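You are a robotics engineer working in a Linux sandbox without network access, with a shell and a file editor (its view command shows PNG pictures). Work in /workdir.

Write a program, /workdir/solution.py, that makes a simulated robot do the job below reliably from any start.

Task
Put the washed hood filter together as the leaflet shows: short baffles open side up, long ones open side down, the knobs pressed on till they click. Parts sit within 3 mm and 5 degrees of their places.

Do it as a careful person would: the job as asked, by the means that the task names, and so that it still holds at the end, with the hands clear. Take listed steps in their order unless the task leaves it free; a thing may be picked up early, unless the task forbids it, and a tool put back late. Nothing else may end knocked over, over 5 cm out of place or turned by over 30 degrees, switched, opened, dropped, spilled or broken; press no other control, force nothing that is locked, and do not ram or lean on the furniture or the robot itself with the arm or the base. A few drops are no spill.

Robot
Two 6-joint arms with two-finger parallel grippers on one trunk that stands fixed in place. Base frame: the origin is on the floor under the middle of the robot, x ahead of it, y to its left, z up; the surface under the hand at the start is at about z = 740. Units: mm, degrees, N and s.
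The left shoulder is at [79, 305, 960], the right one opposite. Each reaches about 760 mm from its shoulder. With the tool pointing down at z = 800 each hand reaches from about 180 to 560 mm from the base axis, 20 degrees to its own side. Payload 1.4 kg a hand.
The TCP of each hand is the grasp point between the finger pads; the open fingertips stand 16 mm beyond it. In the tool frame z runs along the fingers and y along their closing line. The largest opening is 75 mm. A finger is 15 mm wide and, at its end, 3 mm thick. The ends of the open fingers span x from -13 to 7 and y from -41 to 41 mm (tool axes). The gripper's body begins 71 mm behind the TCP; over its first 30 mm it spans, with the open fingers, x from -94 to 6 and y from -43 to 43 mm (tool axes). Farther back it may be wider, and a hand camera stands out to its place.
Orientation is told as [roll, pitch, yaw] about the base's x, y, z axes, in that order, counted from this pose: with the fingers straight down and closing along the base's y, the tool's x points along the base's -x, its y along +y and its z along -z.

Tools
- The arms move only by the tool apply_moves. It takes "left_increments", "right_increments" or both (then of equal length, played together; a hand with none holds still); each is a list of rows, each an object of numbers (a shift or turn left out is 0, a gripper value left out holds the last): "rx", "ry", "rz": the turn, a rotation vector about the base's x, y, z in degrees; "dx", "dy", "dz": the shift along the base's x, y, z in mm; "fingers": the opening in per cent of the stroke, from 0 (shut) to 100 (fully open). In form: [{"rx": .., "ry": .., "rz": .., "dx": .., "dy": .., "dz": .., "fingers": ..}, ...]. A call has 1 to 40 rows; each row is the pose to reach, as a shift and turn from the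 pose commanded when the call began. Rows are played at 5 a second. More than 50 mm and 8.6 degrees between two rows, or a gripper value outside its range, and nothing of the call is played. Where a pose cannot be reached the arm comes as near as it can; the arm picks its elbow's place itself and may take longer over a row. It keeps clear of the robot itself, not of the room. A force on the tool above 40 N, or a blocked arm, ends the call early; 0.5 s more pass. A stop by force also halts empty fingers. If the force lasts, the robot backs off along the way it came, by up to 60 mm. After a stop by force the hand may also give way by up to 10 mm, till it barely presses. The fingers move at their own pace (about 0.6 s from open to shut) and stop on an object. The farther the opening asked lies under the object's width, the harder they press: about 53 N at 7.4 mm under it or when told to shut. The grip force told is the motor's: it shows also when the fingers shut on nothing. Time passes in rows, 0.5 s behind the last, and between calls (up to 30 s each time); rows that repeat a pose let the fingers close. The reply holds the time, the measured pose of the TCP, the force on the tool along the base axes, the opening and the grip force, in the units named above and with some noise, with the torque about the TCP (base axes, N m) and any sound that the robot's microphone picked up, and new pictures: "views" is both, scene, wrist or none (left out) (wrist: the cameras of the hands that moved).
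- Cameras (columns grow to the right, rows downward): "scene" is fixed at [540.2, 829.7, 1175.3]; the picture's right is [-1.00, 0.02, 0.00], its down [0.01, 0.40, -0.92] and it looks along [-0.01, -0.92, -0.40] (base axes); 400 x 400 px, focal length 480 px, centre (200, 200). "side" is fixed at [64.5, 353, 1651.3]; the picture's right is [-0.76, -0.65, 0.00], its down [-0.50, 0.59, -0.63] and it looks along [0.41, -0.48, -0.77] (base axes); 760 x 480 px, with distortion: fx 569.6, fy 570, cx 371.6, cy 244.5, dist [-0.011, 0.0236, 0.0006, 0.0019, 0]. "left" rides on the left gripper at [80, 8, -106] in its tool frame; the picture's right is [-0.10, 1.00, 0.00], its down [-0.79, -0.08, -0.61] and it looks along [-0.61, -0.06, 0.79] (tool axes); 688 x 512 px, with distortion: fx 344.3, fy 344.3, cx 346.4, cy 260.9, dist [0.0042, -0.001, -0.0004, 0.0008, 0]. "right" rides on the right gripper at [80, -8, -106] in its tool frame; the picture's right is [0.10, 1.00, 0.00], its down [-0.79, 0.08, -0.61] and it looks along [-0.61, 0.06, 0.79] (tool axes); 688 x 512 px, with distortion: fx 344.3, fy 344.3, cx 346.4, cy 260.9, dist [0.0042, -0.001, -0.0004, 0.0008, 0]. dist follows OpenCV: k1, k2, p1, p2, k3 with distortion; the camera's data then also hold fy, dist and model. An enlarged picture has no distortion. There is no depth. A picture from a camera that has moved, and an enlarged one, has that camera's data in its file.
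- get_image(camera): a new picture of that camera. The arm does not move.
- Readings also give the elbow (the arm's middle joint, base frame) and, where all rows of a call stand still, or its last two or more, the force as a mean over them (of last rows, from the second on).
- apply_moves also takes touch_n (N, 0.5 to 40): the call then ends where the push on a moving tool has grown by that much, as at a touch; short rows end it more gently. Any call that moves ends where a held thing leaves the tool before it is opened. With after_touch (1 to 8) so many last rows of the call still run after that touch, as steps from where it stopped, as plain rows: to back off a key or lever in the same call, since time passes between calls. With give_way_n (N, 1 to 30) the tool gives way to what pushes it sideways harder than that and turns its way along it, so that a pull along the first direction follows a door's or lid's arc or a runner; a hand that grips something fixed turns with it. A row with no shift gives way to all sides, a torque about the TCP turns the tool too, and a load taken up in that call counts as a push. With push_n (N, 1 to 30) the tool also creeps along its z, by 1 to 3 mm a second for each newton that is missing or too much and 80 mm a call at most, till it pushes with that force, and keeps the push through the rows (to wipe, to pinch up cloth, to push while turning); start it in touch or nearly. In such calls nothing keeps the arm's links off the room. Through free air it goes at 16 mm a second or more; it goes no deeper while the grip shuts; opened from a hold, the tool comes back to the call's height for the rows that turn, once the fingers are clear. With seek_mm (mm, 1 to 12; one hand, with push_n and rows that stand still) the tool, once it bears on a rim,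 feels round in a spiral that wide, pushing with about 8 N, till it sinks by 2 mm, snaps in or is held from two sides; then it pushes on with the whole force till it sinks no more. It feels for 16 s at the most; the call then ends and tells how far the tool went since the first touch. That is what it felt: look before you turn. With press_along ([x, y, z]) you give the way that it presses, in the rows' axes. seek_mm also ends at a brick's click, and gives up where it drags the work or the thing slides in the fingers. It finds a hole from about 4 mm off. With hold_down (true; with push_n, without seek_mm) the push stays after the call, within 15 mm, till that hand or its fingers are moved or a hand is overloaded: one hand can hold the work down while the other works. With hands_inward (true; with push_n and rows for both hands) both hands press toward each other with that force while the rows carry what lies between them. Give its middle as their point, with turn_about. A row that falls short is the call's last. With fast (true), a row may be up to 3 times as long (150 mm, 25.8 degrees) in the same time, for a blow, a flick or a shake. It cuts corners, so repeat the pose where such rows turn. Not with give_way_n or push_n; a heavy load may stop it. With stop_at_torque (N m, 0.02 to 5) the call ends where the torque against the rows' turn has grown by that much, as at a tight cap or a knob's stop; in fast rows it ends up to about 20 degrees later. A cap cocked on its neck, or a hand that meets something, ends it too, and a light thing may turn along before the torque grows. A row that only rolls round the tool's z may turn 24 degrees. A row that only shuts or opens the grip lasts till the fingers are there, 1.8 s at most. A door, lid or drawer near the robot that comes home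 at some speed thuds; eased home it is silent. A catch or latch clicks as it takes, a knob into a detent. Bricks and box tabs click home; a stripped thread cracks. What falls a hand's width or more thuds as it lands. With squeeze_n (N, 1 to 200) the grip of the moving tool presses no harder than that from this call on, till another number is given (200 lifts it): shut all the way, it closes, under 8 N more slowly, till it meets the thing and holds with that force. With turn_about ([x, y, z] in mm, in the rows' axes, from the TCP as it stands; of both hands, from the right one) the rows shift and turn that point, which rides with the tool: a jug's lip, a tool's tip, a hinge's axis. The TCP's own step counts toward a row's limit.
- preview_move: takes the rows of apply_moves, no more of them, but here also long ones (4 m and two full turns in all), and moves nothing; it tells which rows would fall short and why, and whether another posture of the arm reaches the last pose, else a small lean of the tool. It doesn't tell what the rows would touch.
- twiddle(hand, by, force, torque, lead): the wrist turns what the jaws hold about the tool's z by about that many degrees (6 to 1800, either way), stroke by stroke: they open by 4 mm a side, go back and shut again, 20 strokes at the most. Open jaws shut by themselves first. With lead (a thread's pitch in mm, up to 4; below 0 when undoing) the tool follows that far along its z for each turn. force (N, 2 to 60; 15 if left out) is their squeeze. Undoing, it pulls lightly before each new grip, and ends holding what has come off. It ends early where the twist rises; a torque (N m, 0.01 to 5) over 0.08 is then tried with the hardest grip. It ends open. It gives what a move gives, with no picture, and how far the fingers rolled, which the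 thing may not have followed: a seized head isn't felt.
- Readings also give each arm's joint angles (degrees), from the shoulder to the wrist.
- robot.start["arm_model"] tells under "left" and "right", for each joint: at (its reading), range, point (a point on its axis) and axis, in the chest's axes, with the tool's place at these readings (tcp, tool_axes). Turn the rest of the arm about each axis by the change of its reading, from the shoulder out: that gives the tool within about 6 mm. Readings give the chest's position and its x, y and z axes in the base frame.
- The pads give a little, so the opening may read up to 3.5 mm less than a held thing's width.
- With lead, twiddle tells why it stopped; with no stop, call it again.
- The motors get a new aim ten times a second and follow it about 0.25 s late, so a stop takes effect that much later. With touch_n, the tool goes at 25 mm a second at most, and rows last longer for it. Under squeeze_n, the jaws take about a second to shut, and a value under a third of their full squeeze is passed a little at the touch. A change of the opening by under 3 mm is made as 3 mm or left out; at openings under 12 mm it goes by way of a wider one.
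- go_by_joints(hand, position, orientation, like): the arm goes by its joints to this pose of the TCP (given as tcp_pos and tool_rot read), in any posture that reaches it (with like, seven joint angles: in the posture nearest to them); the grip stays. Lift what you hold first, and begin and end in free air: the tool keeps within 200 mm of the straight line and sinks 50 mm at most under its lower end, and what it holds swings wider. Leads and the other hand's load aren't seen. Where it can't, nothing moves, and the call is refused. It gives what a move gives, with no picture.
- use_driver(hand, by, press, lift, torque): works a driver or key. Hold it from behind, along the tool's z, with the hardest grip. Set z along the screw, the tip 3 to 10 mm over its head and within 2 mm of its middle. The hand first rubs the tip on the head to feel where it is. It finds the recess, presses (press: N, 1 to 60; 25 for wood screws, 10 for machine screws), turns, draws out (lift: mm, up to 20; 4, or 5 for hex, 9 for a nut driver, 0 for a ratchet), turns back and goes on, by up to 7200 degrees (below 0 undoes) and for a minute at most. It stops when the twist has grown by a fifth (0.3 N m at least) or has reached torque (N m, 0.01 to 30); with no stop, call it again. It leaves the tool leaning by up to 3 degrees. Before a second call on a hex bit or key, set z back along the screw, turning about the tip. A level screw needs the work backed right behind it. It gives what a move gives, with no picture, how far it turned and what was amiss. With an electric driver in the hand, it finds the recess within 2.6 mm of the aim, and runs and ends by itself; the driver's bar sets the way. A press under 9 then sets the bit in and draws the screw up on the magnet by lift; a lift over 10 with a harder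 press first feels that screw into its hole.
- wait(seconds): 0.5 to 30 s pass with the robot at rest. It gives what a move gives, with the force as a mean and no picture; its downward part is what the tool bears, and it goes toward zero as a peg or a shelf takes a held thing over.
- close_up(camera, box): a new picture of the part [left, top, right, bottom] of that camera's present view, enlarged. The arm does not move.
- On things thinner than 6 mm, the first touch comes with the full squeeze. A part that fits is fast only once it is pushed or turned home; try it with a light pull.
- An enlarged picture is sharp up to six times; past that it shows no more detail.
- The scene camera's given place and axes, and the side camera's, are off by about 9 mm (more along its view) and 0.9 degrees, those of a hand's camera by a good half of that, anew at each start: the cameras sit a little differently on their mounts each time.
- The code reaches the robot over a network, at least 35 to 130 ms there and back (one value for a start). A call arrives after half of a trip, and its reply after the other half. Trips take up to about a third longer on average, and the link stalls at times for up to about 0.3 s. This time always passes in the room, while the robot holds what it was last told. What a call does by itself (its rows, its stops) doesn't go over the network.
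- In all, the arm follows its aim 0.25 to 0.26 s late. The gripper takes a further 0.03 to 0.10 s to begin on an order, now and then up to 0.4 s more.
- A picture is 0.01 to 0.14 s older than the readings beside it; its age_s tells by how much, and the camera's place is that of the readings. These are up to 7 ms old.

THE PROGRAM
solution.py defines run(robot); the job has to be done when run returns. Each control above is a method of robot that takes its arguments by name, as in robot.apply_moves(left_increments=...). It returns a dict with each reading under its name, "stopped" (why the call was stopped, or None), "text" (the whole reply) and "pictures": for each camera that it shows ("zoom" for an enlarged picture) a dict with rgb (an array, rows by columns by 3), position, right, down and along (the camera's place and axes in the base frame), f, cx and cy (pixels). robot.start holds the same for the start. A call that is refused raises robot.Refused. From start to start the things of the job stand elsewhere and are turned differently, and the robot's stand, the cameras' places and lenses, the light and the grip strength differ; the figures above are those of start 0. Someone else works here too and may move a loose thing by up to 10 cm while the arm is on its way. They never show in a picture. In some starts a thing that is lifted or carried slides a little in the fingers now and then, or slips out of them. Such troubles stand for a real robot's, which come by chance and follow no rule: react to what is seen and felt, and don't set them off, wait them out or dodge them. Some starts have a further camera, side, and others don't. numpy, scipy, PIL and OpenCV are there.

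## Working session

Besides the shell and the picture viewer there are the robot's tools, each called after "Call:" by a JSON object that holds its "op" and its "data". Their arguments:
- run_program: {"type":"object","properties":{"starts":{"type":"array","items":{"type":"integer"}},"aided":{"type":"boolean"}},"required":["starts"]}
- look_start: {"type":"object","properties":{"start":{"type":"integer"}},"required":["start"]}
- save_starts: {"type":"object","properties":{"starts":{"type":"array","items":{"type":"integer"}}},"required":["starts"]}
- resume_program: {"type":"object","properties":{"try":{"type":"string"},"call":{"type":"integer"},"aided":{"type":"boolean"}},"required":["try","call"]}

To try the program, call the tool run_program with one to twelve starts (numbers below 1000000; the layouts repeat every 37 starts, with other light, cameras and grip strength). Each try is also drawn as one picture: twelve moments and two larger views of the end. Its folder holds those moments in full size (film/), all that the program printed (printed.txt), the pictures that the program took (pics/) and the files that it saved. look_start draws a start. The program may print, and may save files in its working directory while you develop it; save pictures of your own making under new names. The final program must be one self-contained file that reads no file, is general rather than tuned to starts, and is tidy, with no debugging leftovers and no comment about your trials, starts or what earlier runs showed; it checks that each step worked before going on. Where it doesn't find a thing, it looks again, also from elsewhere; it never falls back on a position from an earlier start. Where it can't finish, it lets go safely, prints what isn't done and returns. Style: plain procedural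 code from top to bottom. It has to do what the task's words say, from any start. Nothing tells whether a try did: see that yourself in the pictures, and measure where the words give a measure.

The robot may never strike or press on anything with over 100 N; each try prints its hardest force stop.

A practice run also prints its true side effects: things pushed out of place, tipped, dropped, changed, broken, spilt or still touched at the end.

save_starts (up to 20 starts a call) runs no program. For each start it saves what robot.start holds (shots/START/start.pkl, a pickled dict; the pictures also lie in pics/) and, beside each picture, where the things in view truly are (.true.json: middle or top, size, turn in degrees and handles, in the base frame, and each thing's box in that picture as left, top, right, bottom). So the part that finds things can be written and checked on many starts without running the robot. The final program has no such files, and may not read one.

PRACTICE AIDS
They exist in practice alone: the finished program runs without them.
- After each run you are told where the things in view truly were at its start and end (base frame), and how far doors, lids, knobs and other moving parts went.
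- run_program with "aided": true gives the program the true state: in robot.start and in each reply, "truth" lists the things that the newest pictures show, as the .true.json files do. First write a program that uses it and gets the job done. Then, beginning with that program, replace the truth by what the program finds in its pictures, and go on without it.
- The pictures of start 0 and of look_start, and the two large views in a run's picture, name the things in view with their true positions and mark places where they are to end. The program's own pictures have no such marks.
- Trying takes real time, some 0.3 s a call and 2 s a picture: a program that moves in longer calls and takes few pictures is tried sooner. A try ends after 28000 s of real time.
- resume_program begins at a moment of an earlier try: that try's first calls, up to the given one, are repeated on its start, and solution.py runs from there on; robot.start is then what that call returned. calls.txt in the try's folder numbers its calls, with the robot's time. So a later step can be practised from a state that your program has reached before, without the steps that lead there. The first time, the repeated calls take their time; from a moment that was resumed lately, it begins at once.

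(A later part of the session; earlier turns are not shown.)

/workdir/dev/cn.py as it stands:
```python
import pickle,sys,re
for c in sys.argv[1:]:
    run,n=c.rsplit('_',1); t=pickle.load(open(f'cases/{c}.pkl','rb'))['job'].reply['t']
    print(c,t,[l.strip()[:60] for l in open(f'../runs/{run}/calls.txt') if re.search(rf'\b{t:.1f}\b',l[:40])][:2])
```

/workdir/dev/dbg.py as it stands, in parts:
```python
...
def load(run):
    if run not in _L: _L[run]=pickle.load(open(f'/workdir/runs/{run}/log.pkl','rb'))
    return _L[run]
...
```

```bash
cd /workdir/dev; python3 cn.py 025_start52_260 025_start52_292 025_start54_338; cat wrap.py | head -120; cat ed.py e.sh
```

```text
025_start52_260 523.4 ['262 523.4 s apply_moves']
025_start52_292 661.4 ['294 661.4 s apply_moves']
025_start54_338 718.3 ['341 718.3 s apply_moves', '342 718.3 s get_image']
"""dev wrapper: logs calls, tracks and plans"""
import sys, pickle, time, traceback, numpy as np, cv2
np.set_printoptions(precision=1,suppress=True,linewidth=200)
class Proxy:
    def __init__(s,robot,log):
        s.r=robot; s.start=robot.start; s.Refused=robot.Refused; s.log=log; s.n=0; s.keep('start',{},robot.start)
    def keep(s,name,kw,r):
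        d=dict(r); d['pictures']={c:{**p,'rgb':cv2.imencode('.png',p['rgb'],[cv2.IMWRITE_PNG_COMPRESSION,1])[1]} for c,p in (r.get('pictures') or {}).items() if c in('left','right','zoom')}
        s.log['calls'].append((name,kw,d))
    def __getattr__(s,name):
        def f(**kw):
            if s.n>s.log.get('cap',900): raise SystemError('call cap')
            t0=time.time(); cutk=None
            if name=='apply_moves' and s.log.get('drop') is not None:
                (key,rows),=kw.items(); u=s.log.pop('drop'); cutk=int(min(len(rows),4+u*(len(rows)-2))); w=s.log['calls'][-1][2][key.split('_')[0]+'_width']
                kw={key:[dict(x,fingers=(w+22)/.75) if i>=cutk-2 else x for i,x in enumerate(rows[:cutk])]}; s.r.apply_moves(**kw); s.log['say'](f"   INJECT row {cutk} of {len(rows)}"); kw={key:[{'fingers':0}]}
            r=getattr(s.r,name)(**kw)
            if cutk: r=dict(r,stopped='injected: the held thing left the tool')
            s.log.setdefault('dt',[]).append((name,time.time()-t0,r.get('t'))); s.n+=1; s.keep(name,kw,r)
            if r.get('stopped'): s.log['say'](f"   STOP {r['stopped']}")
            for l in r.get('text','').splitlines():
                if not l.startswith(('stops so far','stopped in','left_','right_','chest','t:','taken','left joints','right joints')) and l.strip(): s.log['say']('   TEXT '+l[:260]); continue
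                if 'sound' in l.lower() or 'click' in l.lower() or 'thud' in l.lower(): s.log['say']('   HEARD '+l[:150])
            return r
        return f
def instrument(m,log,robot):
    say=log['say']; G={}
    def wrap(name,before=None,after=None):
        f=getattr(m,name,None)
        if f is None: return
        def g(*a,**k):
            if before: before(*a,**k)
            r=f(*a,**k)
            if after: after(r,*a,**k)
            return r
        setattr(m,name,g)
    nm=lambda job,t:f"{t.kind}{[i for i,x in enumerate(job.things) if x is t][0]}"
    wrap('begin',after=lambda r,*a:log.__setitem__('job',r))
    wrap('fit',after=lambda r,shot,form,T,prior,screens=():G.update(fit=(r,T,prior,screens)))
    def tr(r,job,shot,thing,found=None,*a,**k):
        f,T,prior,scr=G['fit']; f=found or f; d=m.between(T,f.pose)
        log['tracks'].append(dict(call=robot.n,kind=thing.kind,name=nm(job,thing),T0=T,T=f.pose,score=f.score,ok=r,prior=prior,cov=f.covariance,held=thing.holder if thing.holder in m.HANDS else None,hand=shot.hand,scr=[(s,p,g) for s,p,g in scr],world=m.where(job,thing),frame=job.frame.pose,state=job.state.copy()))
        if f.score>0 or thing is not job.frame: say(f"     #{len(log['tracks'])-1} {shot.hand[0]} {nm(job,thing)}{'*' if thing.holder in m.HANDS else ''} {'ok' if r else 'NO'} {f.score:.2f} {d if found is None else 'new'}")
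    wrap('track',after=tr)
    def snap(r,job,hand): log.setdefault('snaps',{})[robot.n]=pickle.dumps(dict(things=[{k:v for k,v in vars(t).items() if k!='form'} for t in job.things],state=job.state,cov=np.float32(job.covariance) if any(t.lost for t in job.things) else None))
    wrap('photo',after=snap)
    def st(r,job,hand,T,*a,**k): say(f"    settle n={robot.n-G['n']} {m.between(T,m.tool(job,hand))[:3]@T[:3,:3].T}")
    wrap('settle',lambda *a,**k:G.update(n=robot.n),st)
    def gdesc(g): return f"g={g[:3,3]} z={g[:3,2]*10}"
    inframe=lambda job,t:m.between(job.frame.pose,m.where(job,t))
    wrap('pick',lambda job,t,p:say(f" pick {p.hand} {nm(job,t)} at {m.where(job,t)[:3,3]} up={m.where(job,t)[2,2]:.2f} {gdesc(p.grasp)} price {p.price:.1f}"),lambda r,job,t,p:say(f"  picked {r} w={job.reply[p.hand+'_width']}"))
    for n in('put_in','put_by'): wrap(n,lambda job,t,p,*a,n=n:say(f" {n} {nm(job,t)} to {(a[0] if a else p.goal)[:3,3]}"),lambda r,job,t,p,*a:say(f"  put {inframe(job,t)} lost={t.lost} holder={t.holder}"))
    def lu(r,job,t,p,goal,h,*a): say(f"   lined {r} "+str(m.between(m.raised(job.frame.pose@goal,h),m.where(job,t)))+" sd "+str(np.sqrt(np.diag(job.covariance)[t.slot])))
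    wrap('line_up',after=lu)
    rnd=np.random.default_rng(int(abs(robot.start['left_tcp_pos'][0])*10)+getattr(m,'SEED',0))
    def inj(r,job,t,p):
        if r and G.get('dropped') is not t and rnd.random()<getattr(m,'DROP',{}).get(t.kind,0): log['drop']=rnd.random()**.7; G['dropped']=t
    wrap('pick',after=inj)
    off=lambda job,hand,T:(m.tool(job,hand)-T)[:3,3]
    wrap('lower',after=lambda r,job,hand,T,*a:say(f"   lowered {r} {off(job,hand,T)} F={job.reply[hand+'_wrist_force']}"))
    wrap('press_on',after=lambda r,job,hand,T,*a:say(f"   pressed {r} {off(job,hand,T)} F={job.reply[hand+'_wrist_force']}"))
    def mv(r,job,hand,P,opening=None,force=None):
        if force is not None: say(f"    force {np.array(force)} at {m.tool(job,hand)[:3,3]} off {off(job,hand,P[-1])} F={job.reply[hand+'_wrist_force']}")
        elif np.max(np.abs(job.arms[hand].trim))>1.75: say(f"    TRIM {hand} {job.arms[hand].trim}")
    wrap('move',after=mv)
    def wr(r,job,t,T):
        if np.abs(r-T).max()>.01: say(f"    TILT {m.between(T,r)}")
    wrap('within_reach',after=wr)
    wrap('drag',lambda job,t,p:say(f" drag {p.hand} {nm(job,t)} at {t.pose[:3,3]} by {p.pull} price {p.price:.1f}"))
    wrap('search',lambda job,t,near,*a:say(f" SEARCH {nm(job,t)} near {near}"),lambda r,job,t,*a:say(f"  FOUND {r} {m.between(np.eye(4),m.where(job,t)) if r else ''}"))
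    wrap('fill',lambda job,k,P,*a:say(f"FILL {k} {P[:3,3]} t={job.reply['t']:.0f}"),lambda r,*a:log['res'].append(bool(r)))
    wrap('review',after=lambda r,job,k:say(f"REVIEW {k} {r} "+' '.join(str(m.between(t.place,t.pose)[:3]) for t in job.things if t.kind==k and t.place is not None)))
    wrap('survey',after=lambda r,job:say(f"SURVEY {len(r)} "+' '.join(f"{t.kind[0]}{t.pose[:2,3].round()}" for t in m.known(job))))
def go(m,robot,entry=None):
    log=dict(calls=[],tracks=[],res=[]); out=open('trace.txt','w',buffering=1); t0=time.time()
    px=None
    log['say']=lambda s:print(f"{px.n if px else 0:4d} {s}",file=out)
    px=Proxy(robot,log); instrument(m,log,px)
    try: (entry or m.run)(px)
    except Exception: log['say'](traceback.format_exc()); print(traceback.format_exc()[-600:])
    finally:
        print('res',''.join('+' if r else '-' for r in log['res']),'calls',px.n,'real',round(time.time()-t0),'in calls',round(sum(d[1] for d in log.get('dt',[]))),'cpu',round(time.process_time())); log.pop('say'); job=log.pop('job',None)
        if job is not None: job.robot=None; job.reply=None; log['job']=job
        pickle.dump(log,open('log.pkl','wb'))
A,B,C,D=['/workdir/src/'+x for x in('a_geometry.py','b_vision.py','c_motion.py','d_job.py')]
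W='/workdir/dev/wrap.py'
def sub(f,a,b):
    s=open(f).read(); assert s.count(a)>=1,(f,a); open(f,'w').write(s.replace(a,b))
def cut(f,a,b,new):
    s=open(f).read(); i=s.index(a); j=s.index(b,i) if b else len(s); open(f,'w').write(s[:i]+new+s[j:])
F='/workdir/src/b_w_find.py'
#!/bin/bash
cd /workdir/dev; PYTHONPATH=/workdir/dev:$PYTHONPATH python - && ./mk.sh && python -c "import main"
```

```bash
cd /workdir/runs/025_start47; grep -nE "bar1|REVIEW|INJECT|lowered|FOUND" trace.txt | grep -v "#" | sed -n 1,200p | awk -F: '$1>0' | grep -n -A60 "bar" | tail -70 | cut -c1-200
```

```text
25:359: 326  pick left bar10 at [303.9  60.2 744. ] up=1.00 g=[ 1.2  4.6 38.6] z=[-1.7 -6.6 -7.3] price 1.4
26:367: 335  put_in bar10 to [88.7  0.  22.7]
27-377: 344    lowered True [ 0.4 -1.5  1.2] F=[0.9, -1.9, 1.6]
28:382: 348  pick left bar11 at [351.9  56.7 744.1] up=1.00 g=[ 1.2  3.2 39.6] z=[-1.7 -4.6 -8.7] price 0.7
29:390: 355  put_in bar11 to [-88.7   0.   22.7]
30-429: 380    lowered True [-1.7  1.  -0.2] F=[-2.9, 4.5, 0.0]
31:438: 389 REVIEW bar False [ 1.  -0.9 -0. ]
32:440: 389  SEARCH bar11 near [464.   38.7 763.1]
33-443: 394   FOUND True [476.5  31.6 762.7  -2.4  -5.6  81.1]
34:444: 394  pick left bar11 at [476.5  31.6 762.7] up=1.00 g=[ 1.2  3.2 39.6] z=[-1.7 -4.6 -8.7] price 0.6
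35:452: 402  put_in bar11 to [-88.7  -0.   22.7]
36-453: 402    INJECT row 4 of 4
37:456: 403  SEARCH bar11 near [466.6  40.3 798. ]
38-459: 407   FOUND True [471.6  43.7 762.1  -3.2  -3.8  83.2]
39:460: 407  pick left bar11 at [471.6  43.7 762.1] up=1.00 g=[ 1.2  3.2 39.6] z=[-1.7 -4.6 -8.7] price 0.6
40:468: 414  put_in bar11 to [-88.7   0.   22.7]
41-506: 439    lowered True [ 4.1 -3.3  4.8] F=[-2.8, 0.6, -2.0]
42:515: 447 REVIEW bar False [ 0.8 -1.3  0.2]
43:517: 447  SEARCH bar11 near [465.1  41.7 766.2]
44-521: 455   FOUND True [492.5  18.3 776.8 -89.6  98.8 -52. ]
45:522: 455  SEARCH bar11 near [492.5  18.3 776.8]
46-525: 460   FOUND True [493.4  17.9 776.7 -78.6  86.6 -63.1]
47:526: 460  pick left bar11 at [493.4  17.9 776.7] up=-0.30 g=[ -0.  -12.1  -4.3] z=[0.  8.7 5. ] price 9.8
48:534: 468  put_by bar11 to [342.3  57.4 751.3]
49-538: 472    lowered False [12.1  1.1 16.6] F=[-0.4, -3.2, -0.2]
50:540: 474  SEARCH bar11 near [342.3  57.4 751.3]
51-544: 478   FOUND True [339.   69.7 755.2 -86.3  78.  -56.1]
52:545: 478  pick left bar11 at [339.   69.7 755.2] up=-0.32 g=[ -0.  -14.    2.7] z=[ 0. 10. -0.] price 6.0
53:553: 486  put_by bar11 to [342.3  57.4 751.3]
54-557: 490    lowered False [ 8.6  1.5 15.8] F=[1.8, -4.5, 0.2]
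55:559: 492  SEARCH bar11 near [342.3  57.4 751.3]
56-565: 501   FOUND True [341.2  63.1 755.  -80.3  71.5 -59.3]
57:566: 501  pick left bar11 at [341.2  63.1 755. ] up=-0.18 g=[ -0.  -14.    2.8] z=[ 0. 10. -0.] price 5.7
58:574: 509  put_by bar11 to [342.3  57.4 751.3]
59-578: 513    lowered False [10.9  1.4 17.4] F=[-0.4, -3.6, 0.3]
60:581: 515  SEARCH bar11 near [342.3  57.4 751.3]
61-585: 519   FOUND True [355.3  56.9 753.8 -61.7  59.  -72. ]
62:586: 519  pick left bar11 at [355.3  56.9 753.8] up=0.20 g=[ -0.  -14.    2.7] z=[ 0. 10. -0.] price 5.5
63:594: 527  put_by bar11 to [342.3  57.4 751.3]
64-597: 530    lowered True [1.9 3.3 1.7] F=[1.5, -1.5, -0.2]
65:599: 532  SEARCH bar11 near [342.3  57.4 751.3]
66-603: 536   FOUND True [337.4  61.9 744.2   3.9  -3.4 -92.8]
67:604: 536  pick right bar11 at [337.4  61.9 744.2] up=1.00 g=[ 1.2 -3.2 39.6] z=[-1.7  4.6 -8.7] price 0.7
68:612: 544  put_in bar11 to [-88.7   0.   22.7]
69-650: 567    lowered True [-0.4  1.1  1.5] F=[8.0, 7.0, -0.2]
70:654: 571  pick left bar11 at [463.9  42.5 762. ] up=1.00 g=[ 1.2  3.2 39.6] z=[-1.7 -4.6 -8.7] price 0.6
71:662: 583  SEARCH bar11 near [466.3  41.7 762.2]
72-665: 587   FOUND True [482.3  37.3 767.   -2.5  -2.6  87.1]
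73:666: 587  pick right bar11 at [482.3  37.3 767. ] up=1.00 g=[-1.2  3.2 39.6] z=[ 1.7 -4.6 -8.7] price 0.7
74:674: 595  put_in bar11 to [-88.7  -0.   22.7]
75-685: 603    lowered True [0.6 0.3 1.6] F=[0.2, -0.8, -0.6]
76-772: 681    INJECT row 11 of 23
77-778: 686   FOUND True [ 374.9 -323.7  744.2   -2.4   -0.9   -0.2]
78-804: 708 REVIEW knob True [-0.  0.  0.] [-0. -0. -0.] [-0. -0.  0.] [0. 0. 0.]
```

```bash
cd /workdir/runs/025_start47; sed -n 526,604p trace.txt | cut -c1-170; cat ../../dev/pv.py; sed -n 425,445p trace.txt | cut -c1-170
```

```text
 460  pick left bar11 at [493.4  17.9 776.7] up=-0.30 g=[ -0.  -12.1  -4.3] z=[0.  8.7 5. ] price 9.8
 462      #306 l frame0 ok 0.71 [ 0.6  2.1 -0.1 -0.2  0.1 -0.1]
 462      #307 l bar11 ok 0.57 [ 0.  -0.6  1.3  3.8  0.5 -0.1]
 465     settle n=3 [-1.4  0.3 -1.3]
 466      #308 l frame0 ok 0.58 [-1.3 -1.2  0.3 -0.3  0.2 -0.2]
 466      #309 l bar11 ok 0.57 [ 2.2  2.5  1.  -1.1  0.5 -0.8]
 467     settle n=1 [ 0.5 -0.1  1.2]
 468   picked True w=5.3
 468  put_by bar11 to [342.3  57.4 751.3]
 470      #310 l frame0 ok 0.53 [ 1.4  1.7 -0.3 -0.2 -0.   0.3]
 470      #311 l bar11* ok 0.61 [-0.4  3.8 -0.2  0.2  0.9  1.3]
 472     force [0 0 0] at [344.3  57.7 782.2] off [1.8 0.3 2.3] F=[-0.4, -3.2, -0.2]
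 472    lowered False [12.1  1.1 16.6] F=[-0.4, -3.2, -0.2]
 474   put [-212.8   11.8    6.5  -34.2   35.7  -87.3] lost=True holder=None
 474  SEARCH bar11 near [342.3  57.4 751.3]
 475     TRIM left [-0.4 -0.5 -0.3 -0.3  1.8  1.6]
 476      #312 l frame0 ok 0.49 [ 3.8 -0.7 -2.3 -0.1  0.3 -0. ]
 478      #313 l frame0 ok 0.47 [-1.1 -0.3 -0.7 -0.2  0.2  0.2]
 478   FOUND True [339.   69.7 755.2 -86.3  78.  -56.1]
 478  pick left bar11 at [339.   69.7 755.2] up=-0.32 g=[ -0.  -14.    2.7] z=[ 0. 10. -0.] price 6.0
 480      #314 l frame0 ok 0.59 [ 0.5 -0.4 -2.3  0.5  0.3 -0.1]
 480      #315 l bar11 ok 0.61 [ 1.3  2.8  1.1  0.  -0.4 -1. ]
 481     settle n=1 [0.6 0.3 0.2]
 482      #316 l frame0 ok 0.62 [ 0.8  0.6 -0.9 -0.   0.1 -0. ]
 482      #317 l bar11 ok 0.69 [-1.4 -0.8 -1.2 -1.  -0.1 -0. ]
 485     settle n=3 [1.2 0.3 1.5]
 486   picked True w=5.3
 486  put_by bar11 to [342.3  57.4 751.3]
 488      #318 l frame0 ok 0.54 [-0.3 -1.3  0.7 -0.1 -0.1 -0.1]
 488      #319 l bar11* ok 0.57 [-0.3  1.9 -0.2  1.8  0.8  1.2]
 490     force [0 0 0] at [340.3  59.  782.5] off [-0.1 -0.7  1.8] F=[1.8, -4.5, 0.2]
 490    lowered False [ 8.6  1.5 15.8] F=[1.8, -4.5, 0.2]
 492   put [-213.    11.4    6.5  -34.3   35.6  -87.2] lost=True holder=None
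 492  SEARCH bar11 near [342.3  57.4 751.3]
 493     TRIM left [-0.3 -0.6 -1.   1.1  1.8  1.3]
 494      #320 l frame0 ok 0.50 [ 0.7 -0.  -0.1  0.1  0.3  0. ]
 496      #321 l frame0 ok 0.54 [-1.5 -0.3  1.7 -0.3 -0.5 -0.2]
 499      #322 r frame0 ok 0.65 [-1.3  0.2 -1.  -0.1  0.  -0. ]
 501      #323 r frame0 ok 0.59 [ 0.4 -0.7  0.1  0.  -0.1  0. ]
 501   FOUND True [341.2  63.1 755.  -80.3  71.5 -59.3]
 501  pick left bar11 at [341.2  63.1 755. ] up=-0.18 g=[ -0.  -14.    2.8] z=[ 0. 10. -0.] price 5.7
 504      #324 l frame0 ok 0.61 [ 0.1 -0.3 -1.4 -0.1  0.  -0.3]
 504      #325 l bar11 ok 0.61 [ 0.5  2.4 -1.5 -4.1  0.2 -0.6]
 506     settle n=2 [-1.1  0.3 -0.2]
 507      #326 l frame0 ok 0.64 [ 1.3  1.2 -0.5 -0.1 -0.   0. ]
 507      #327 l bar11 ok 0.63 [-2.2 -3.7 -0.9 -0.4 -0.3  0.7]
 508     settle n=1 [-0.5 -0.1  0.6]
 509   picked True w=5.3
 509  put_by bar11 to [342.3  57.4 751.3]
 511      #328 l frame0 ok 0.52 [-0.5 -1.8  0.4 -0.1 -0.1 -0.1]
 511      #329 l bar11* ok 0.55 [ 2.1  3.4 -1.  -0.1  1.5  0.6]
 513     force [0 0 0] at [344.6  60.6 782.5] off [1.2 1.  1.5] F=[-0.4, -3.6, 0.3]
 513    lowered False [10.9  1.4 17.4] F=[-0.4, -3.6, 0.3]
 515     TRIM left [-0.3 -0.1 -0.4  0.6  1.8  1. ]
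 515   put [-213.1   11.4    6.6  -34.3   35.6  -87.2] lost=True holder=None
 515  SEARCH bar11 near [342.3  57.4 751.3]
 516     TRIM left [-0.5 -0.2 -1.4  1.3  1.8  1.2]
 517      #330 l frame0 ok 0.50 [ 0.1  1.2 -0.7  0.   0.4  0. ]
 519      #331 l frame0 ok 0.55 [-2.6 -2.   1.1  0.2  0.2 -0.3]
 519   FOUND True [355.3  56.9 753.8 -61.7  59.  -72. ]
 519  pick left bar11 at [355.3  56.9 753.8] up=0.20 g=[ -0.  -14.    2.7] z=[ 0. 10. -0.] price 5.5
 521      #332 l frame0 ok 0.63 [ 1.5 -1.8 -2.1 -0.4  0.3 -0.5]
 521      #333 l bar11 ok 0.71 [ 1.8  6.3 -1.1 -1.7 -0.3 -2.3]
 522     settle n=1 [-0.3 -0.4  0.4]
 523      #334 l frame0 ok 0.57 [ 2.6  0.8 -0.5 -0.  -0.1  0.4]
 523      #335 l bar11 ok 0.62 [-0.6 -1.1 -0.1  0.6 -0.1 -0.3]
 526     settle n=3 [-0.8  0.2  1.8]
 527   picked True w=5.5
 527  put_by bar11 to [342.3  57.4 751.3]
 529      #336 l frame0 ok 0.53 [-1.5  0.5  0.4 -0.1 -0.1 -0.2]
 529      #337 l bar11* ok 0.59 [-0.4 -0.9 -0.9 -0.5 -0.   1. ]
 530    lowered True [1.9 3.3 1.7] F=[1.5, -1.5, -0.2]
 532   put [-213.2   11.3    6.5  -34.3   35.6  -87.2] lost=True holder=None
 532  SEARCH bar11 near [342.3  57.4 751.3]
 533     TRIM left [-0.2  0.1 -0.1  0.7 -1.8 -0.8]
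 534      #338 l frame0 ok 0.52 [-1.1  0.9  0.5 -0.2  0.5  0.1]
 536      #339 l frame0 ok 0.60 [-1.1 -0.9  1.4 -0.3 -0.2 -0.3]
 536   FOUND True [337.4  61.9 744.2   3.9  -3.4 -92.8]
 536  pick right bar11 at [337.4  61.9 744.2] up=1.00 g=[ 1.2 -3.2 39.6] z=[-1.7  4.6 -8.7] price 0.7
from dbg import *
import sys
run=sys.argv[1]; L=load(run); ims=[]
P=photos(run)
for n in map(int,sys.argv[2:]):
    n=min(P,key=lambda p:abs(p-n)); shot=m.shot_of(picture(L,n))
    im=draw(shot,[(m.SHAPES[u['kind']],u['T'],u['scr'],(0,255,0) if u['ok'] else (0,0,255)) for u in L['tracks'] if u['call']==n and u['score']>0],1,.85)[::-1,::-1].copy()
    cv2.putText(im,f"{run} {n}",(5,18),0,.6,(0,255,255),2); ims.append(im)
grid(ims,2)
 379      #246 r frame0 ok 0.65 [ 0.3 -0.1 -0.1  0.  -0.  -0. ]
 379      #247 l bar11* NO 0.25 [ 1.   1.4 -2.8  0.9 -1.4  0.6]
 379      #248 r bar11* NO 0.33 [  3.1  -0.6   1.4   0.4 -18.8  -1.3]
 379    lined True [ 0.8  3.5  2.6  0.7 -0.1 -0.4] sd [7.1 1.1 4.5 2.1 8.1 1.1]
 380    lowered True [-1.7  1.  -0.2] F=[-2.9, 4.5, 0.0]
 383      #249 r frame0 ok 0.63 [-0.1 -0.4 -0.1  0.  -0.   0. ]
 383      #250 r bar11 ok 0.50 [ 4.5 -3.5 -2.5  3.1  0.7  0.7]
 384   put [-90.4  -2.2  19.1   2.7  -1.5 -89.4] lost=False holder=frame
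 386      #251 l frame0 ok 0.56 [-1.2  1.8  0.3  0.1 -0.   0.2]
 386      #252 l bar10 ok 0.65 [-0.9 -3.   1.3  0.7 -0.4  0.1]
 386      #253 l bar11 NO 0.31 [-1.8 -0.9  0.9  1.5 -0.  -0.1]
 389      #254 r frame0 ok 0.70 [ 1.  -0.6 -0.2  0.  -0.  -0.2]
 389      #255 r bar11 NO 0.37 [ 1.4 -0.1  1.1  0.5  0.8  0.1]
 389 REVIEW bar False [ 1.  -0.9 -0. ]
 389 FILL bar [-88.7   0.   22.7] t=808
 389  SEARCH bar11 near [464.   38.7 763.1]
 392      #256 l frame0 ok 0.45 [-1.9 -0.1  0.8  0.2  0.3 -0.1]
 394      #257 l frame0 ok 0.52 [-1.8 -0.5  0.2 -0.2 -0.1  0.1]
 394   FOUND True [476.5  31.6 762.7  -2.4  -5.6  81.1]
 394  pick left bar11 at [476.5  31.6 762.7] up=1.00 g=[ 1.2  3.2 39.6] z=[-1.7 -4.6 -8.7] price 0.6
 396      #258 l frame0 ok 0.58 [-2.   2.6 -0.2  0.2  0.2 -0.1]
```

```bash
cd /workdir/runs/025_start47; sed -n 380,426p trace.txt | cut -c1-170; sed -n 468,515p trace.txt | cut -c1-150; cd ../../dev; python3 pv.py 025_start47 359 360 378 379 470 511
```

```text
 348   put [ 90.6   0.4  23.    3.4  -3.1 -89.8] lost=False holder=frame
 348 FILL bar [-88.7   0.   22.7] t=752
 348  pick left bar11 at [351.9  56.7 744.1] up=1.00 g=[ 1.2  3.2 39.6] z=[-1.7 -4.6 -8.7] price 0.7
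 350      #218 l frame0 ok 0.54 [ 3.5 -3.8 -2.1  0.   0.2 -0.6]
 350      #219 l bar11 ok 0.64 [-1.1  2.1  0.7 -0.8 -0.2  0.2]
 351     settle n=1 [ 1.  -0.  -0.1]
 352      #220 l frame0 ok 0.51 [ 1.8 -1.3 -1.2 -0.2  0.2 -0.4]
 352      #221 l bar11 ok 0.64 [ 0.6  0.4 -0.1 -0.3  0.3 -0.1]
 354     settle n=2 [-0.1 -0.2  0.3]
 355   picked True w=5.0
 355  put_in bar11 to [-88.7   0.   22.7]
 359      #222 l frame0 ok 0.50 [-0.7 -0.5 -1.1  0.  -0.3  0.4]
 359      #223 r frame0 ok 0.66 [ 0.4 -0.6 -0.3  0.  -0.1  0.1]
 359      #224 l bar11* ok 0.45 [-2.   0.1  3.3  3.   3.4 -2. ]
 359      #225 r bar11* NO 0.49 [ 16.6   0.8   2.2  -3.1 -23.   -1.9]
 361     settle n=2 [ 6.  -0.6  4.1]
 363      #226 l frame0 ok 0.52 [-0.5  0.3 -0.5  0.2 -0.3  0.5]
 363      #227 r frame0 ok 0.65 [ 0.4  0.3 -0.1  0.  -0.1 -0. ]
 363      #228 l bar11* ok 0.56 new
 363      #229 l bar11* ok 0.56 [ 4.   1.9 -6.4  1.8 -8.7 -1.8]
 363      #230 r bar11* ok 0.60 [ 1.9  1.   1.6 -2.3 -4.7 -1.7]
 364     TRIM left [ 0.1 -0.   0.9  1.8 -1.4 -1.8]
 365     TRIM left [-0.2 -0.3  0.   1.8  0.5 -1.8]
 365     settle n=2 [-3.3  2.7 -4.5]
 367      #231 l frame0 ok 0.67 [ 1.9 -2.5 -1.7 -0.1  0.1 -0.1]
 367      #232 r frame0 ok 0.66 [-0.3  0.6 -0.2  0.1 -0.1  0.1]
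 367      #233 l bar11* ok 0.45 [-1.3 -1.1  1.2  0.3  1.   0. ]
 367      #234 r bar11* NO 0.46 [  8.3   0.8 -18.    2.5  -0.3  -1. ]
 369     settle n=2 [-1.7  1.7 -1.2]
 371      #235 l frame0 ok 0.59 [ 1.3 -1.3 -1.6 -0.  -0.2 -0. ]
 371      #236 r frame0 ok 0.66 [ 0.3  0.1 -0.2  0.  -0.1  0. ]
 371      #237 l bar11* ok 0.52 new
 371      #238 l bar11* ok 0.52 [ -3.4  -0.8 -12.3  -2.8   0.1   0.9]
 371      #239 r bar11* NO 0.45 [ 2.3 -0.9 -8.2  3.8  3.1  1.2]
 373     TRIM left [-0.2 -1.2 -0.4  0.1  1.8  0.5]
 373     settle n=2 [-1.1 -0.7 -0.4]
 375      #240 l frame0 ok 0.55 [ 0.9 -1.  -0.6 -0.2  0.   0.2]
 375      #241 r frame0 ok 0.66 [-0.   0.1  0.1  0.1 -0.1 -0. ]
 375      #242 l bar11* ok 0.43 new
 375      #243 l bar11* ok 0.43 [ -2.6  -1.  -10.5  -2.2   2.8   0.9]
 375      #244 r bar11* NO 0.42 [ -1.9  -0.8 -10.2   2.2   1.3   1.8]
 376     TRIM left [-0.4 -0.9 -0.6  0.1  1.8  0.7]
 377     TRIM left [-0.3 -0.7 -0.3 -0.   1.8  0.2]
 377     settle n=2 [ 2.3 -1.6  2.1]
 379      #245 l frame0 ok 0.54 [ 0.7 -2.  -2.3  0.2 -0.5  0.1]
 379      #246 r frame0 ok 0.65 [ 0.3 -0.1 -0.1  0.  -0.  -0. ]
 379      #247 l bar11* NO 0.25 [ 1.   1.4 -2.8  0.9 -1.4  0.6]
 414  put_in bar11 to [-88.7   0.   22.7]
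 417      #268 l frame0 ok 0.53 [-0.4 -2.7  0.2 -0.4 -0.2 -0.1]
 417      #269 r frame0 ok 0.67 [ 0.9 -1.1 -0.3  0.   0.1 -0.1]
 417      #270 l bar11* ok 0.38 [-0.6 -3.1 -3.4 -2.6  1.2  0.9]
 417      #271 r bar11* NO 0.38 [ 5.2 -0.2 -5.4  0.4 -2.   0.5]
 419     settle n=2 [0.3 0.9 1.1]
 421      #272 l frame0 ok 0.55 [ 1.4  1.2 -0.2 -0.3 -0.5  0. ]
 421      #273 r frame0 ok 0.67 [-0.2 -0.2  0.1  0.   0.1 -0. ]
 421      #274 l bar11* NO 0.40 [  0.3  -0.8 -11.1   0.2  -9.1  -1.8]
 421      #275 r bar11* NO 0.42 [ 4.1 -0.2 -7.6  1.4 -2.9  0. ]
 423      #276 l frame0 ok 0.54 [ 0.6 -1.1 -0.5 -0.1 -0.4 -0. ]
 423      #277 r frame0 ok 0.67 [-0.2 -0.2  0.2  0.   0.1  0. ]
 423      #278 l bar11* ok 0.43 [  5.2   1.3 -23.6   0.1  -0.7  -0.6]
 423      #279 r bar11* ok 0.50 new
 423      #280 r bar11* ok 0.50 [ -1.6  -0.4 -12.8   1.    5.5   1.1]
 425     TRIM left [ 0.1 -0.3 -1.6  0.2  1.8 -0. ]
 425     settle n=2 [-2.6 -0.1 -2.1]
 427      #281 l frame0 ok 0.65 [ 1.4  1.5 -0.4  0.1  0.   0. ]
 427      #282 r frame0 ok 0.66 [-0.2 -0.1  0.1  0.   0.1  0. ]
 427      #283 l bar11* ok 0.40 [-5.1 -1.   3.4 -0.5  4.6  0.8]
 427      #284 r bar11* NO 0.47 [  4.1  -0.9 -13.    0.5   2.8   0.3]
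 428     TRIM left [-0.  -0.5 -1.2 -0.8  1.8  0.6]
 429     TRIM left [-0.2 -1.  -1.  -1.   1.8  1. ]
 429     settle n=2 [ 0.7 -1.3  1. ]
 431      #285 l frame0 ok 0.60 [-0.7 -1.3  0.8 -0.1  0.7 -0.4]
 431      #286 r frame0 ok 0.66 [-0.2 -0.1  0.1  0.   0.1  0. ]
 431      #287 l bar11* ok 0.46 new
 431      #288 l bar11* ok 0.46 [-11.3  -2.4  -0.8   6.5  14.    1.3]
 431      #289 r bar11* NO 0.43 [-1.7 -0.7 -6.9  0.4  0.9 -0.1]
 433     settle n=2 [2.9 1.9 1.4]
 435      #290 l frame0 ok 0.65 [ 0.1  1.3 -0.2 -0.1  0.3 -0.1]
 435      #291 r frame0 ok 0.65 [ 0.4  0.2 -0.1  0.   0.  -0.1]
 435      #292 l bar11* NO 0.49 [-10.2  -2.5   7.7  -0.9   5.7  -0.1]
 435      #293 r bar11* NO 0.35 [ -7.6  -1.2 -10.3   1.3  10.9  -0.3]
 435    lined True [-1.3  3.1  1.5  0.5  0.1  0.3] sd [7.1 1.  4.2 2.  8.1 1. ]
 437     force [ 0  0 -3] at [481.6  45.  843.8] off [ 0.1 -0.8 -2.5] F=[2.4, -1.4, 2.1]
 438     force [ 0  0 -4] at [479.2  45.9 842.4] off [ 7.6 -3.3 -1.4] F=[0.3, -0.8, -0.5]
 439     force [0 0 0] at [479.1  43.7 843.6] off [-0.1 -2.1  1.2] F=[-2.8, 0.6, -2.0]
 439    lowered True [ 4.1 -3.3  4.8] F=[-2.8, 0.6, -2.0]
 442      #294 r frame0 ok 0.59 [ 1.2  0.6 -0.6  0.  -0.1 -0.2]
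 442      #295 r bar11 ok 0.50 [ 4.1 -3.3  2.1  4.4  1.7 -0. ]
 442   put [-89.8  -0.3  22.2   3.5  -0.9 -90. ] lost=False holder=frame
 444      #296 l frame0 ok 0.64 [ 0.3  1.9  0.  -0.4 -0.1  0.3]
 444      #297 l bar10 ok 0.67 [ 0.5  0.5  0.9  0.6  0.  -0.3]
 444      #298 l bar11 NO 0.29 [-0.1 -0.  -0.8  0.1 -0.2  0.2]
 447      #299 r frame0 ok 0.62 [-0.7  0.9  0.1 -0.1 -0.3  0.1]
 447      #300 r bar11 NO 0.35 [ 2.3  0.8  0.3 -1.1 -2.   0.3]
 447 REVIEW bar False [ 0.8 -1.3  0.2]
```

View /workdir/dev/m.png

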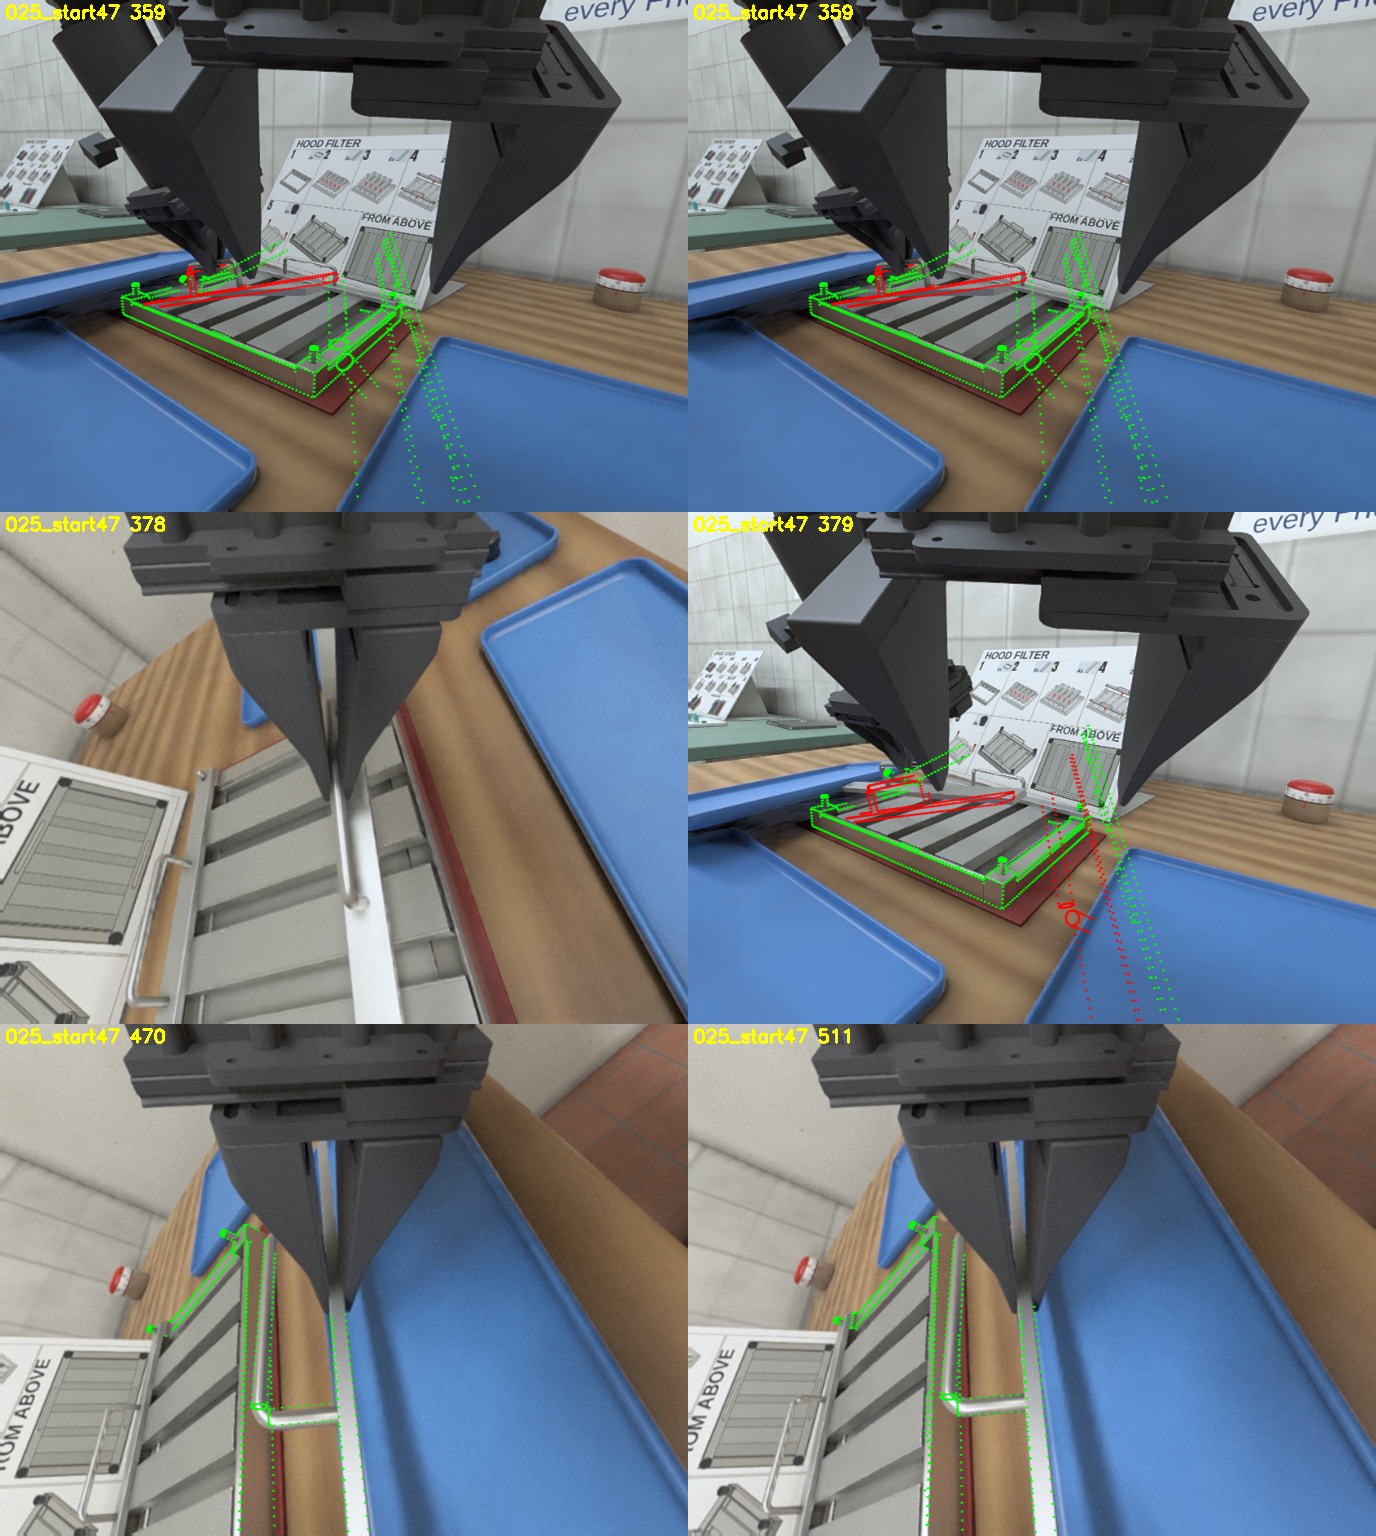

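```bash
cd /workdir/dev; cat dbg.py; cat q6.py; cat q8.py | head -40; python3 - <<'X'
from dbg import *
L=load('025_start47')
print(L['calls'][359][2].keys())
print(L['calls'][359][2].get('truth'))
X
```

```text
import main as m, numpy as np, cv2, pickle, time
np.set_printoptions(precision=2,suppress=True,linewidth=170)
def draw(shot,items,scale=1,gamma=1):
    im=np.uint8(255*np.clip(shot.rgb[:,:,::-1]/255,0,1)**gamma); im=cv2.resize(im,None,fx=scale,fy=scale,interpolation=cv2.INTER_CUBIC)
    for form,T,scr,col in items:
        i=m.visible(shot,form,T,scr); u=m.pixels(shot,m.apply(T,form.points[i]))
        for q in (u+.5)*scale-.5: cv2.circle(im,(int(q[0]*16),int(q[1]*16)),9,col,-1,cv2.LINE_AA,4)
    return im
def grid(ims,n,name='/workdir/dev/m.png'):
    ims=list(ims)
    while len(ims)%n: ims.append(ims[0]*0)
    cv2.imwrite(name,np.vstack([np.hstack(ims[i:i+n]) for i in range(0,len(ims),n)]))
_L={}
def load(run):
    if run not in _L: _L[run]=pickle.load(open(f'/workdir/runs/{run}/log.pkl','rb'))
    return _L[run]
def picture(L,n):
    p=dict(list(L['calls'][n][2]['pictures'].values())[0]); p['rgb']=cv2.imdecode(p['rgb'],1); return p
def show(run,ids,crop=None,scale=1,n=2,gamma=.8,both=True,flip=True):
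    ims=[]
    for i in ids:
        r,i=i if isinstance(i,tuple) else (run,i)
        L=load(r); t=L['tracks'][i]; shot=m.shot_of(picture(L,t['call'])); items=[]
        for u in L['tracks']:
            if u['call']==t['call'] and (u is t or both and u['ok']): items.append((m.SHAPES[u['kind']],u['T'],u['scr'],(0,255,0) if u is t else (255,255,0)))
        im=draw(shot,items,scale,gamma)
        if crop: im=im[int(crop[1]*scale):int(crop[3]*scale),int(crop[0]*scale):int(crop[2]*scale)]
        if flip: im=im[::-1,::-1].copy()
        cv2.putText(im,f"#{i} {t['score']:.2f}",(5,18),0,.6,(0,255,255),2); ims.append(im)
    grid(ims,n)
def plot(x,y,title='',c=None,xl=None,yl=None,size=(240,200),line=False):
    x=np.array(x,float);y=np.array(y,float); W,H=size; im=np.full((H,W,3),255,np.uint8)
    xl=xl or (x.min()-1e-6,x.max()+1e-6); yl=yl or (y.min()-1e-6,y.max()+1e-6)
    X=lambda v:int((v-xl[0])/(xl[1]-xl[0])*(W-10)+5); Y=lambda v:int(H-5-(v-yl[0])/(yl[1]-yl[0])*(H-10))
    cv2.line(im,(X(0),0),(X(0),H),(200,200,200)); cv2.line(im,(0,Y(0)),(W,Y(0)),(200,200,200)); cv2.rectangle(im,(0,0),(W-1,H-1),(0,0,0))
    c=np.zeros(len(x)) if c is None else (np.array(c)-np.min(c))/(np.ptp(c)+1e-9)
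    for a,b,k in zip(x,y,c): cv2.circle(im,(X(a),Y(b)),2,(int(255*(1-k)),0,int(255*k)),-1)
    cv2.putText(im,title,(3,12),0,.4,(0,100,0),1); return im
def refit(run,ids,crop=None,scale=1,n=2,form=None):
    ims=[];L=load(run)
    for i in ids:
        t=L['tracks'][i]; shot=m.shot_of(picture(L,t['call'])); F=form or m.SHAPES[t['kind']]; f=m.fit(shot,F,t['T0'],t['prior'],t['scr'])
        im=draw(shot,[(F,f.pose,t['scr'],(0,255,0))],scale,.9); print(i,round(f.score,2),m.between(t['T0'],f.pose),np.sqrt(np.diag(t['prior'])))
        if crop: im=im[int(crop[1]*scale):int(crop[3]*scale),int(crop[0]*scale):int(crop[2]*scale)]
        im=im[::-1,::-1].copy(); cv2.putText(im,f"#{i} {f.score:.2f}",(5,18),0,.6,(0,255,255),2); ims.append(im)
    grid(ims,n)
def at(run,n):
    L=load(run); job=L['job']; k=n
    while 'left_tcp_pos' not in L['calls'][k][2]: k-=1
    job.reply=L['calls'][k][2]; shot=m.shot_of(picture(L,n)); shot.hand=L['calls'][n][1]['camera']
    return job,shot
def photos(run): return [n for n,c in enumerate(load(run)['calls']) if c[0]=='get_image']
from dbg import *
import sys
run=sys.argv[1]; L=load(run)
for n in map(int,sys.argv[2:]):
    name,kw,r=L['calls'][n]
    if name=='get_image': print(n,'truth',[(t['centre'],t['yaw'],t['tilt']) for t in r.get('truth',[]) if t['tilt']>10])
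    else:
        h='right' if 'right_increments' in kw else 'left'; T=m.read_tool(r,h); print(n,h,T[:3,3].round(),'z',T[:3,2].round(2),'x',T[:3,0].round(2),'w',r[h+'_width'],m.links(h,m.joints_for(h,T))[3][:3,3].round())
# gaps between the hands at given calls
from dbg import *
import sys
def both(r): return [m.read_tool(r,h) for h in m.HANDS]
for a in sys.argv[1:]:
    run,n=a.split(':'); L=load(run); r=[c[2] for c in L['calls'][:int(n)+1] if 'left_tool_rot' in c[2]][-1]; A,B=both(r)
    print(a,'gap %.0f'%m.gap(A,B))
    for h,T in zip(m.HANDS,(A,B)): print('  ',h,T[:3,3].round(),'z',T[:3,2].round(2),'x',T[:3,0].round(2),'elbow',r[h+'_elbow'],'wrist',m.links(h,m.joints_for(h,T))[3][:3,3].round())
dict_keys(['stopped', 'text', 'taken', 'truth', 'pictures'])
[{'name': 'filter frame', 'centre': [548.0, 39.0, 763.0], 'size': [284.0, 201.0, 38.0], 'yaw': -91.0, 'tilt': 0, 'foot_top_z': [744.0, 782.0]}, {'name': 'short baffle', 'centre': [545.0, -64.0, 754.0], 'size': [34.0, 160.0, 13.0], 'yaw': -91.0, 'tilt': 0, 'foot_top_z': [748.0, 761.0]}, {'name': 'short baffle', 'centre': [547.0, -12.0, 754.0], 'size': [34.0, 160.0, 13.0], 'yaw': -91.0, 'tilt': 0, 'foot_top_z': [748.0, 761.0]}, {'name': 'short baffle', 'centre': [548.0, 39.0, 754.0], 'size': [34.0, 160.0, 13.0], 'yaw': -91.0, 'tilt': 0, 'foot_top_z': [748.0, 761.0]}, {'name': 'short baffle', 'centre': [549.0, 91.0, 754.0], 'size': [34.0, 160.0, 13.0], 'yaw': -91.0, 'tilt': 0, 'foot_top_z': [748.0, 761.0]}, {'name': 'short baffle', 'centre': [551.0, 143.0, 754.0], 'size': [34.0, 160.0, 13.0], 'yaw': -91.0, 'tilt': 0, 'foot_top_z': [748.0, 761.0]}, {'name': 'long baffle', 'centre': [549.0, 117.0, 760.0], 'size': [34.0, 191.0, 13.0], 'yaw': 89.0, 'tilt': 0, 'foot_top_z': [754.0, 767.0]}, {'name': 'long baffle', 'centre':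 [549.0, 65.0, 760.0], 'size': [34.0, 191.0, 13.0], 'yaw': 89.0, 'tilt': 0, 'foot_top_z': [754.0, 767.0]}, {'name': 'long baffle', 'centre': [548.0, 14.0, 760.0], 'size': [34.0, 191.0, 13.0], 'yaw': 88.0, 'tilt': 0, 'foot_top_z': [754.0, 767.0]}, {'name': 'long baffle', 'centre': [546.0, -38.0, 760.0], 'size': [34.0, 191.0, 13.0], 'yaw': 89.0, 'tilt': 0, 'foot_top_z': [754.0, 767.0]}, {'name': 'clamp bar', 'centre': [637.0, 38.0, 785.0], 'size': [282.0, 18.0, 36.0], 'yaw': -91.0, 'tilt': 0, 'foot_top_z': [767.0, 803.0]}, {'name': 'clamp bar', 'centre': [462.0, 38.0, 817.0], 'size': [282.0, 18.0, 36.0], 'yaw': -100.0, 'tilt': 15, 'foot_top_z': [762.0, 872.0]}, {'name': 'black snap knob', 'centre': [316.0, -213.0, 754.0], 'size': [22.0, 22.0, 20.0], 'yaw': -89.0, 'tilt': 0, 'foot_top_z': [744.0, 764.0]}, {'name': 'black snap knob', 'centre': [317.0, -267.0, 754.0], 'size': [22.0, 22.0, 20.0], 'yaw': -89.0, 'tilt': 0, 'foot_top_z': [744.0, 764.0]}, {'name': 'black snap knob', 'centre': [318.0, -321.0, 754.0], 'size': [22.0, 22.0, 20.0], 'yaw': -89.0, 'tilt': 0, 'foot_top_z': [744.0, 764.0]}, {'name': 'black snap knob', 'centre': [319.0, -375.0, 754.0], 'size': [22.0, 22.0, 20.0], 'yaw': -89.0, 'tilt': 0, 'foot_top_z': [744.0, 764.0]}]
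```

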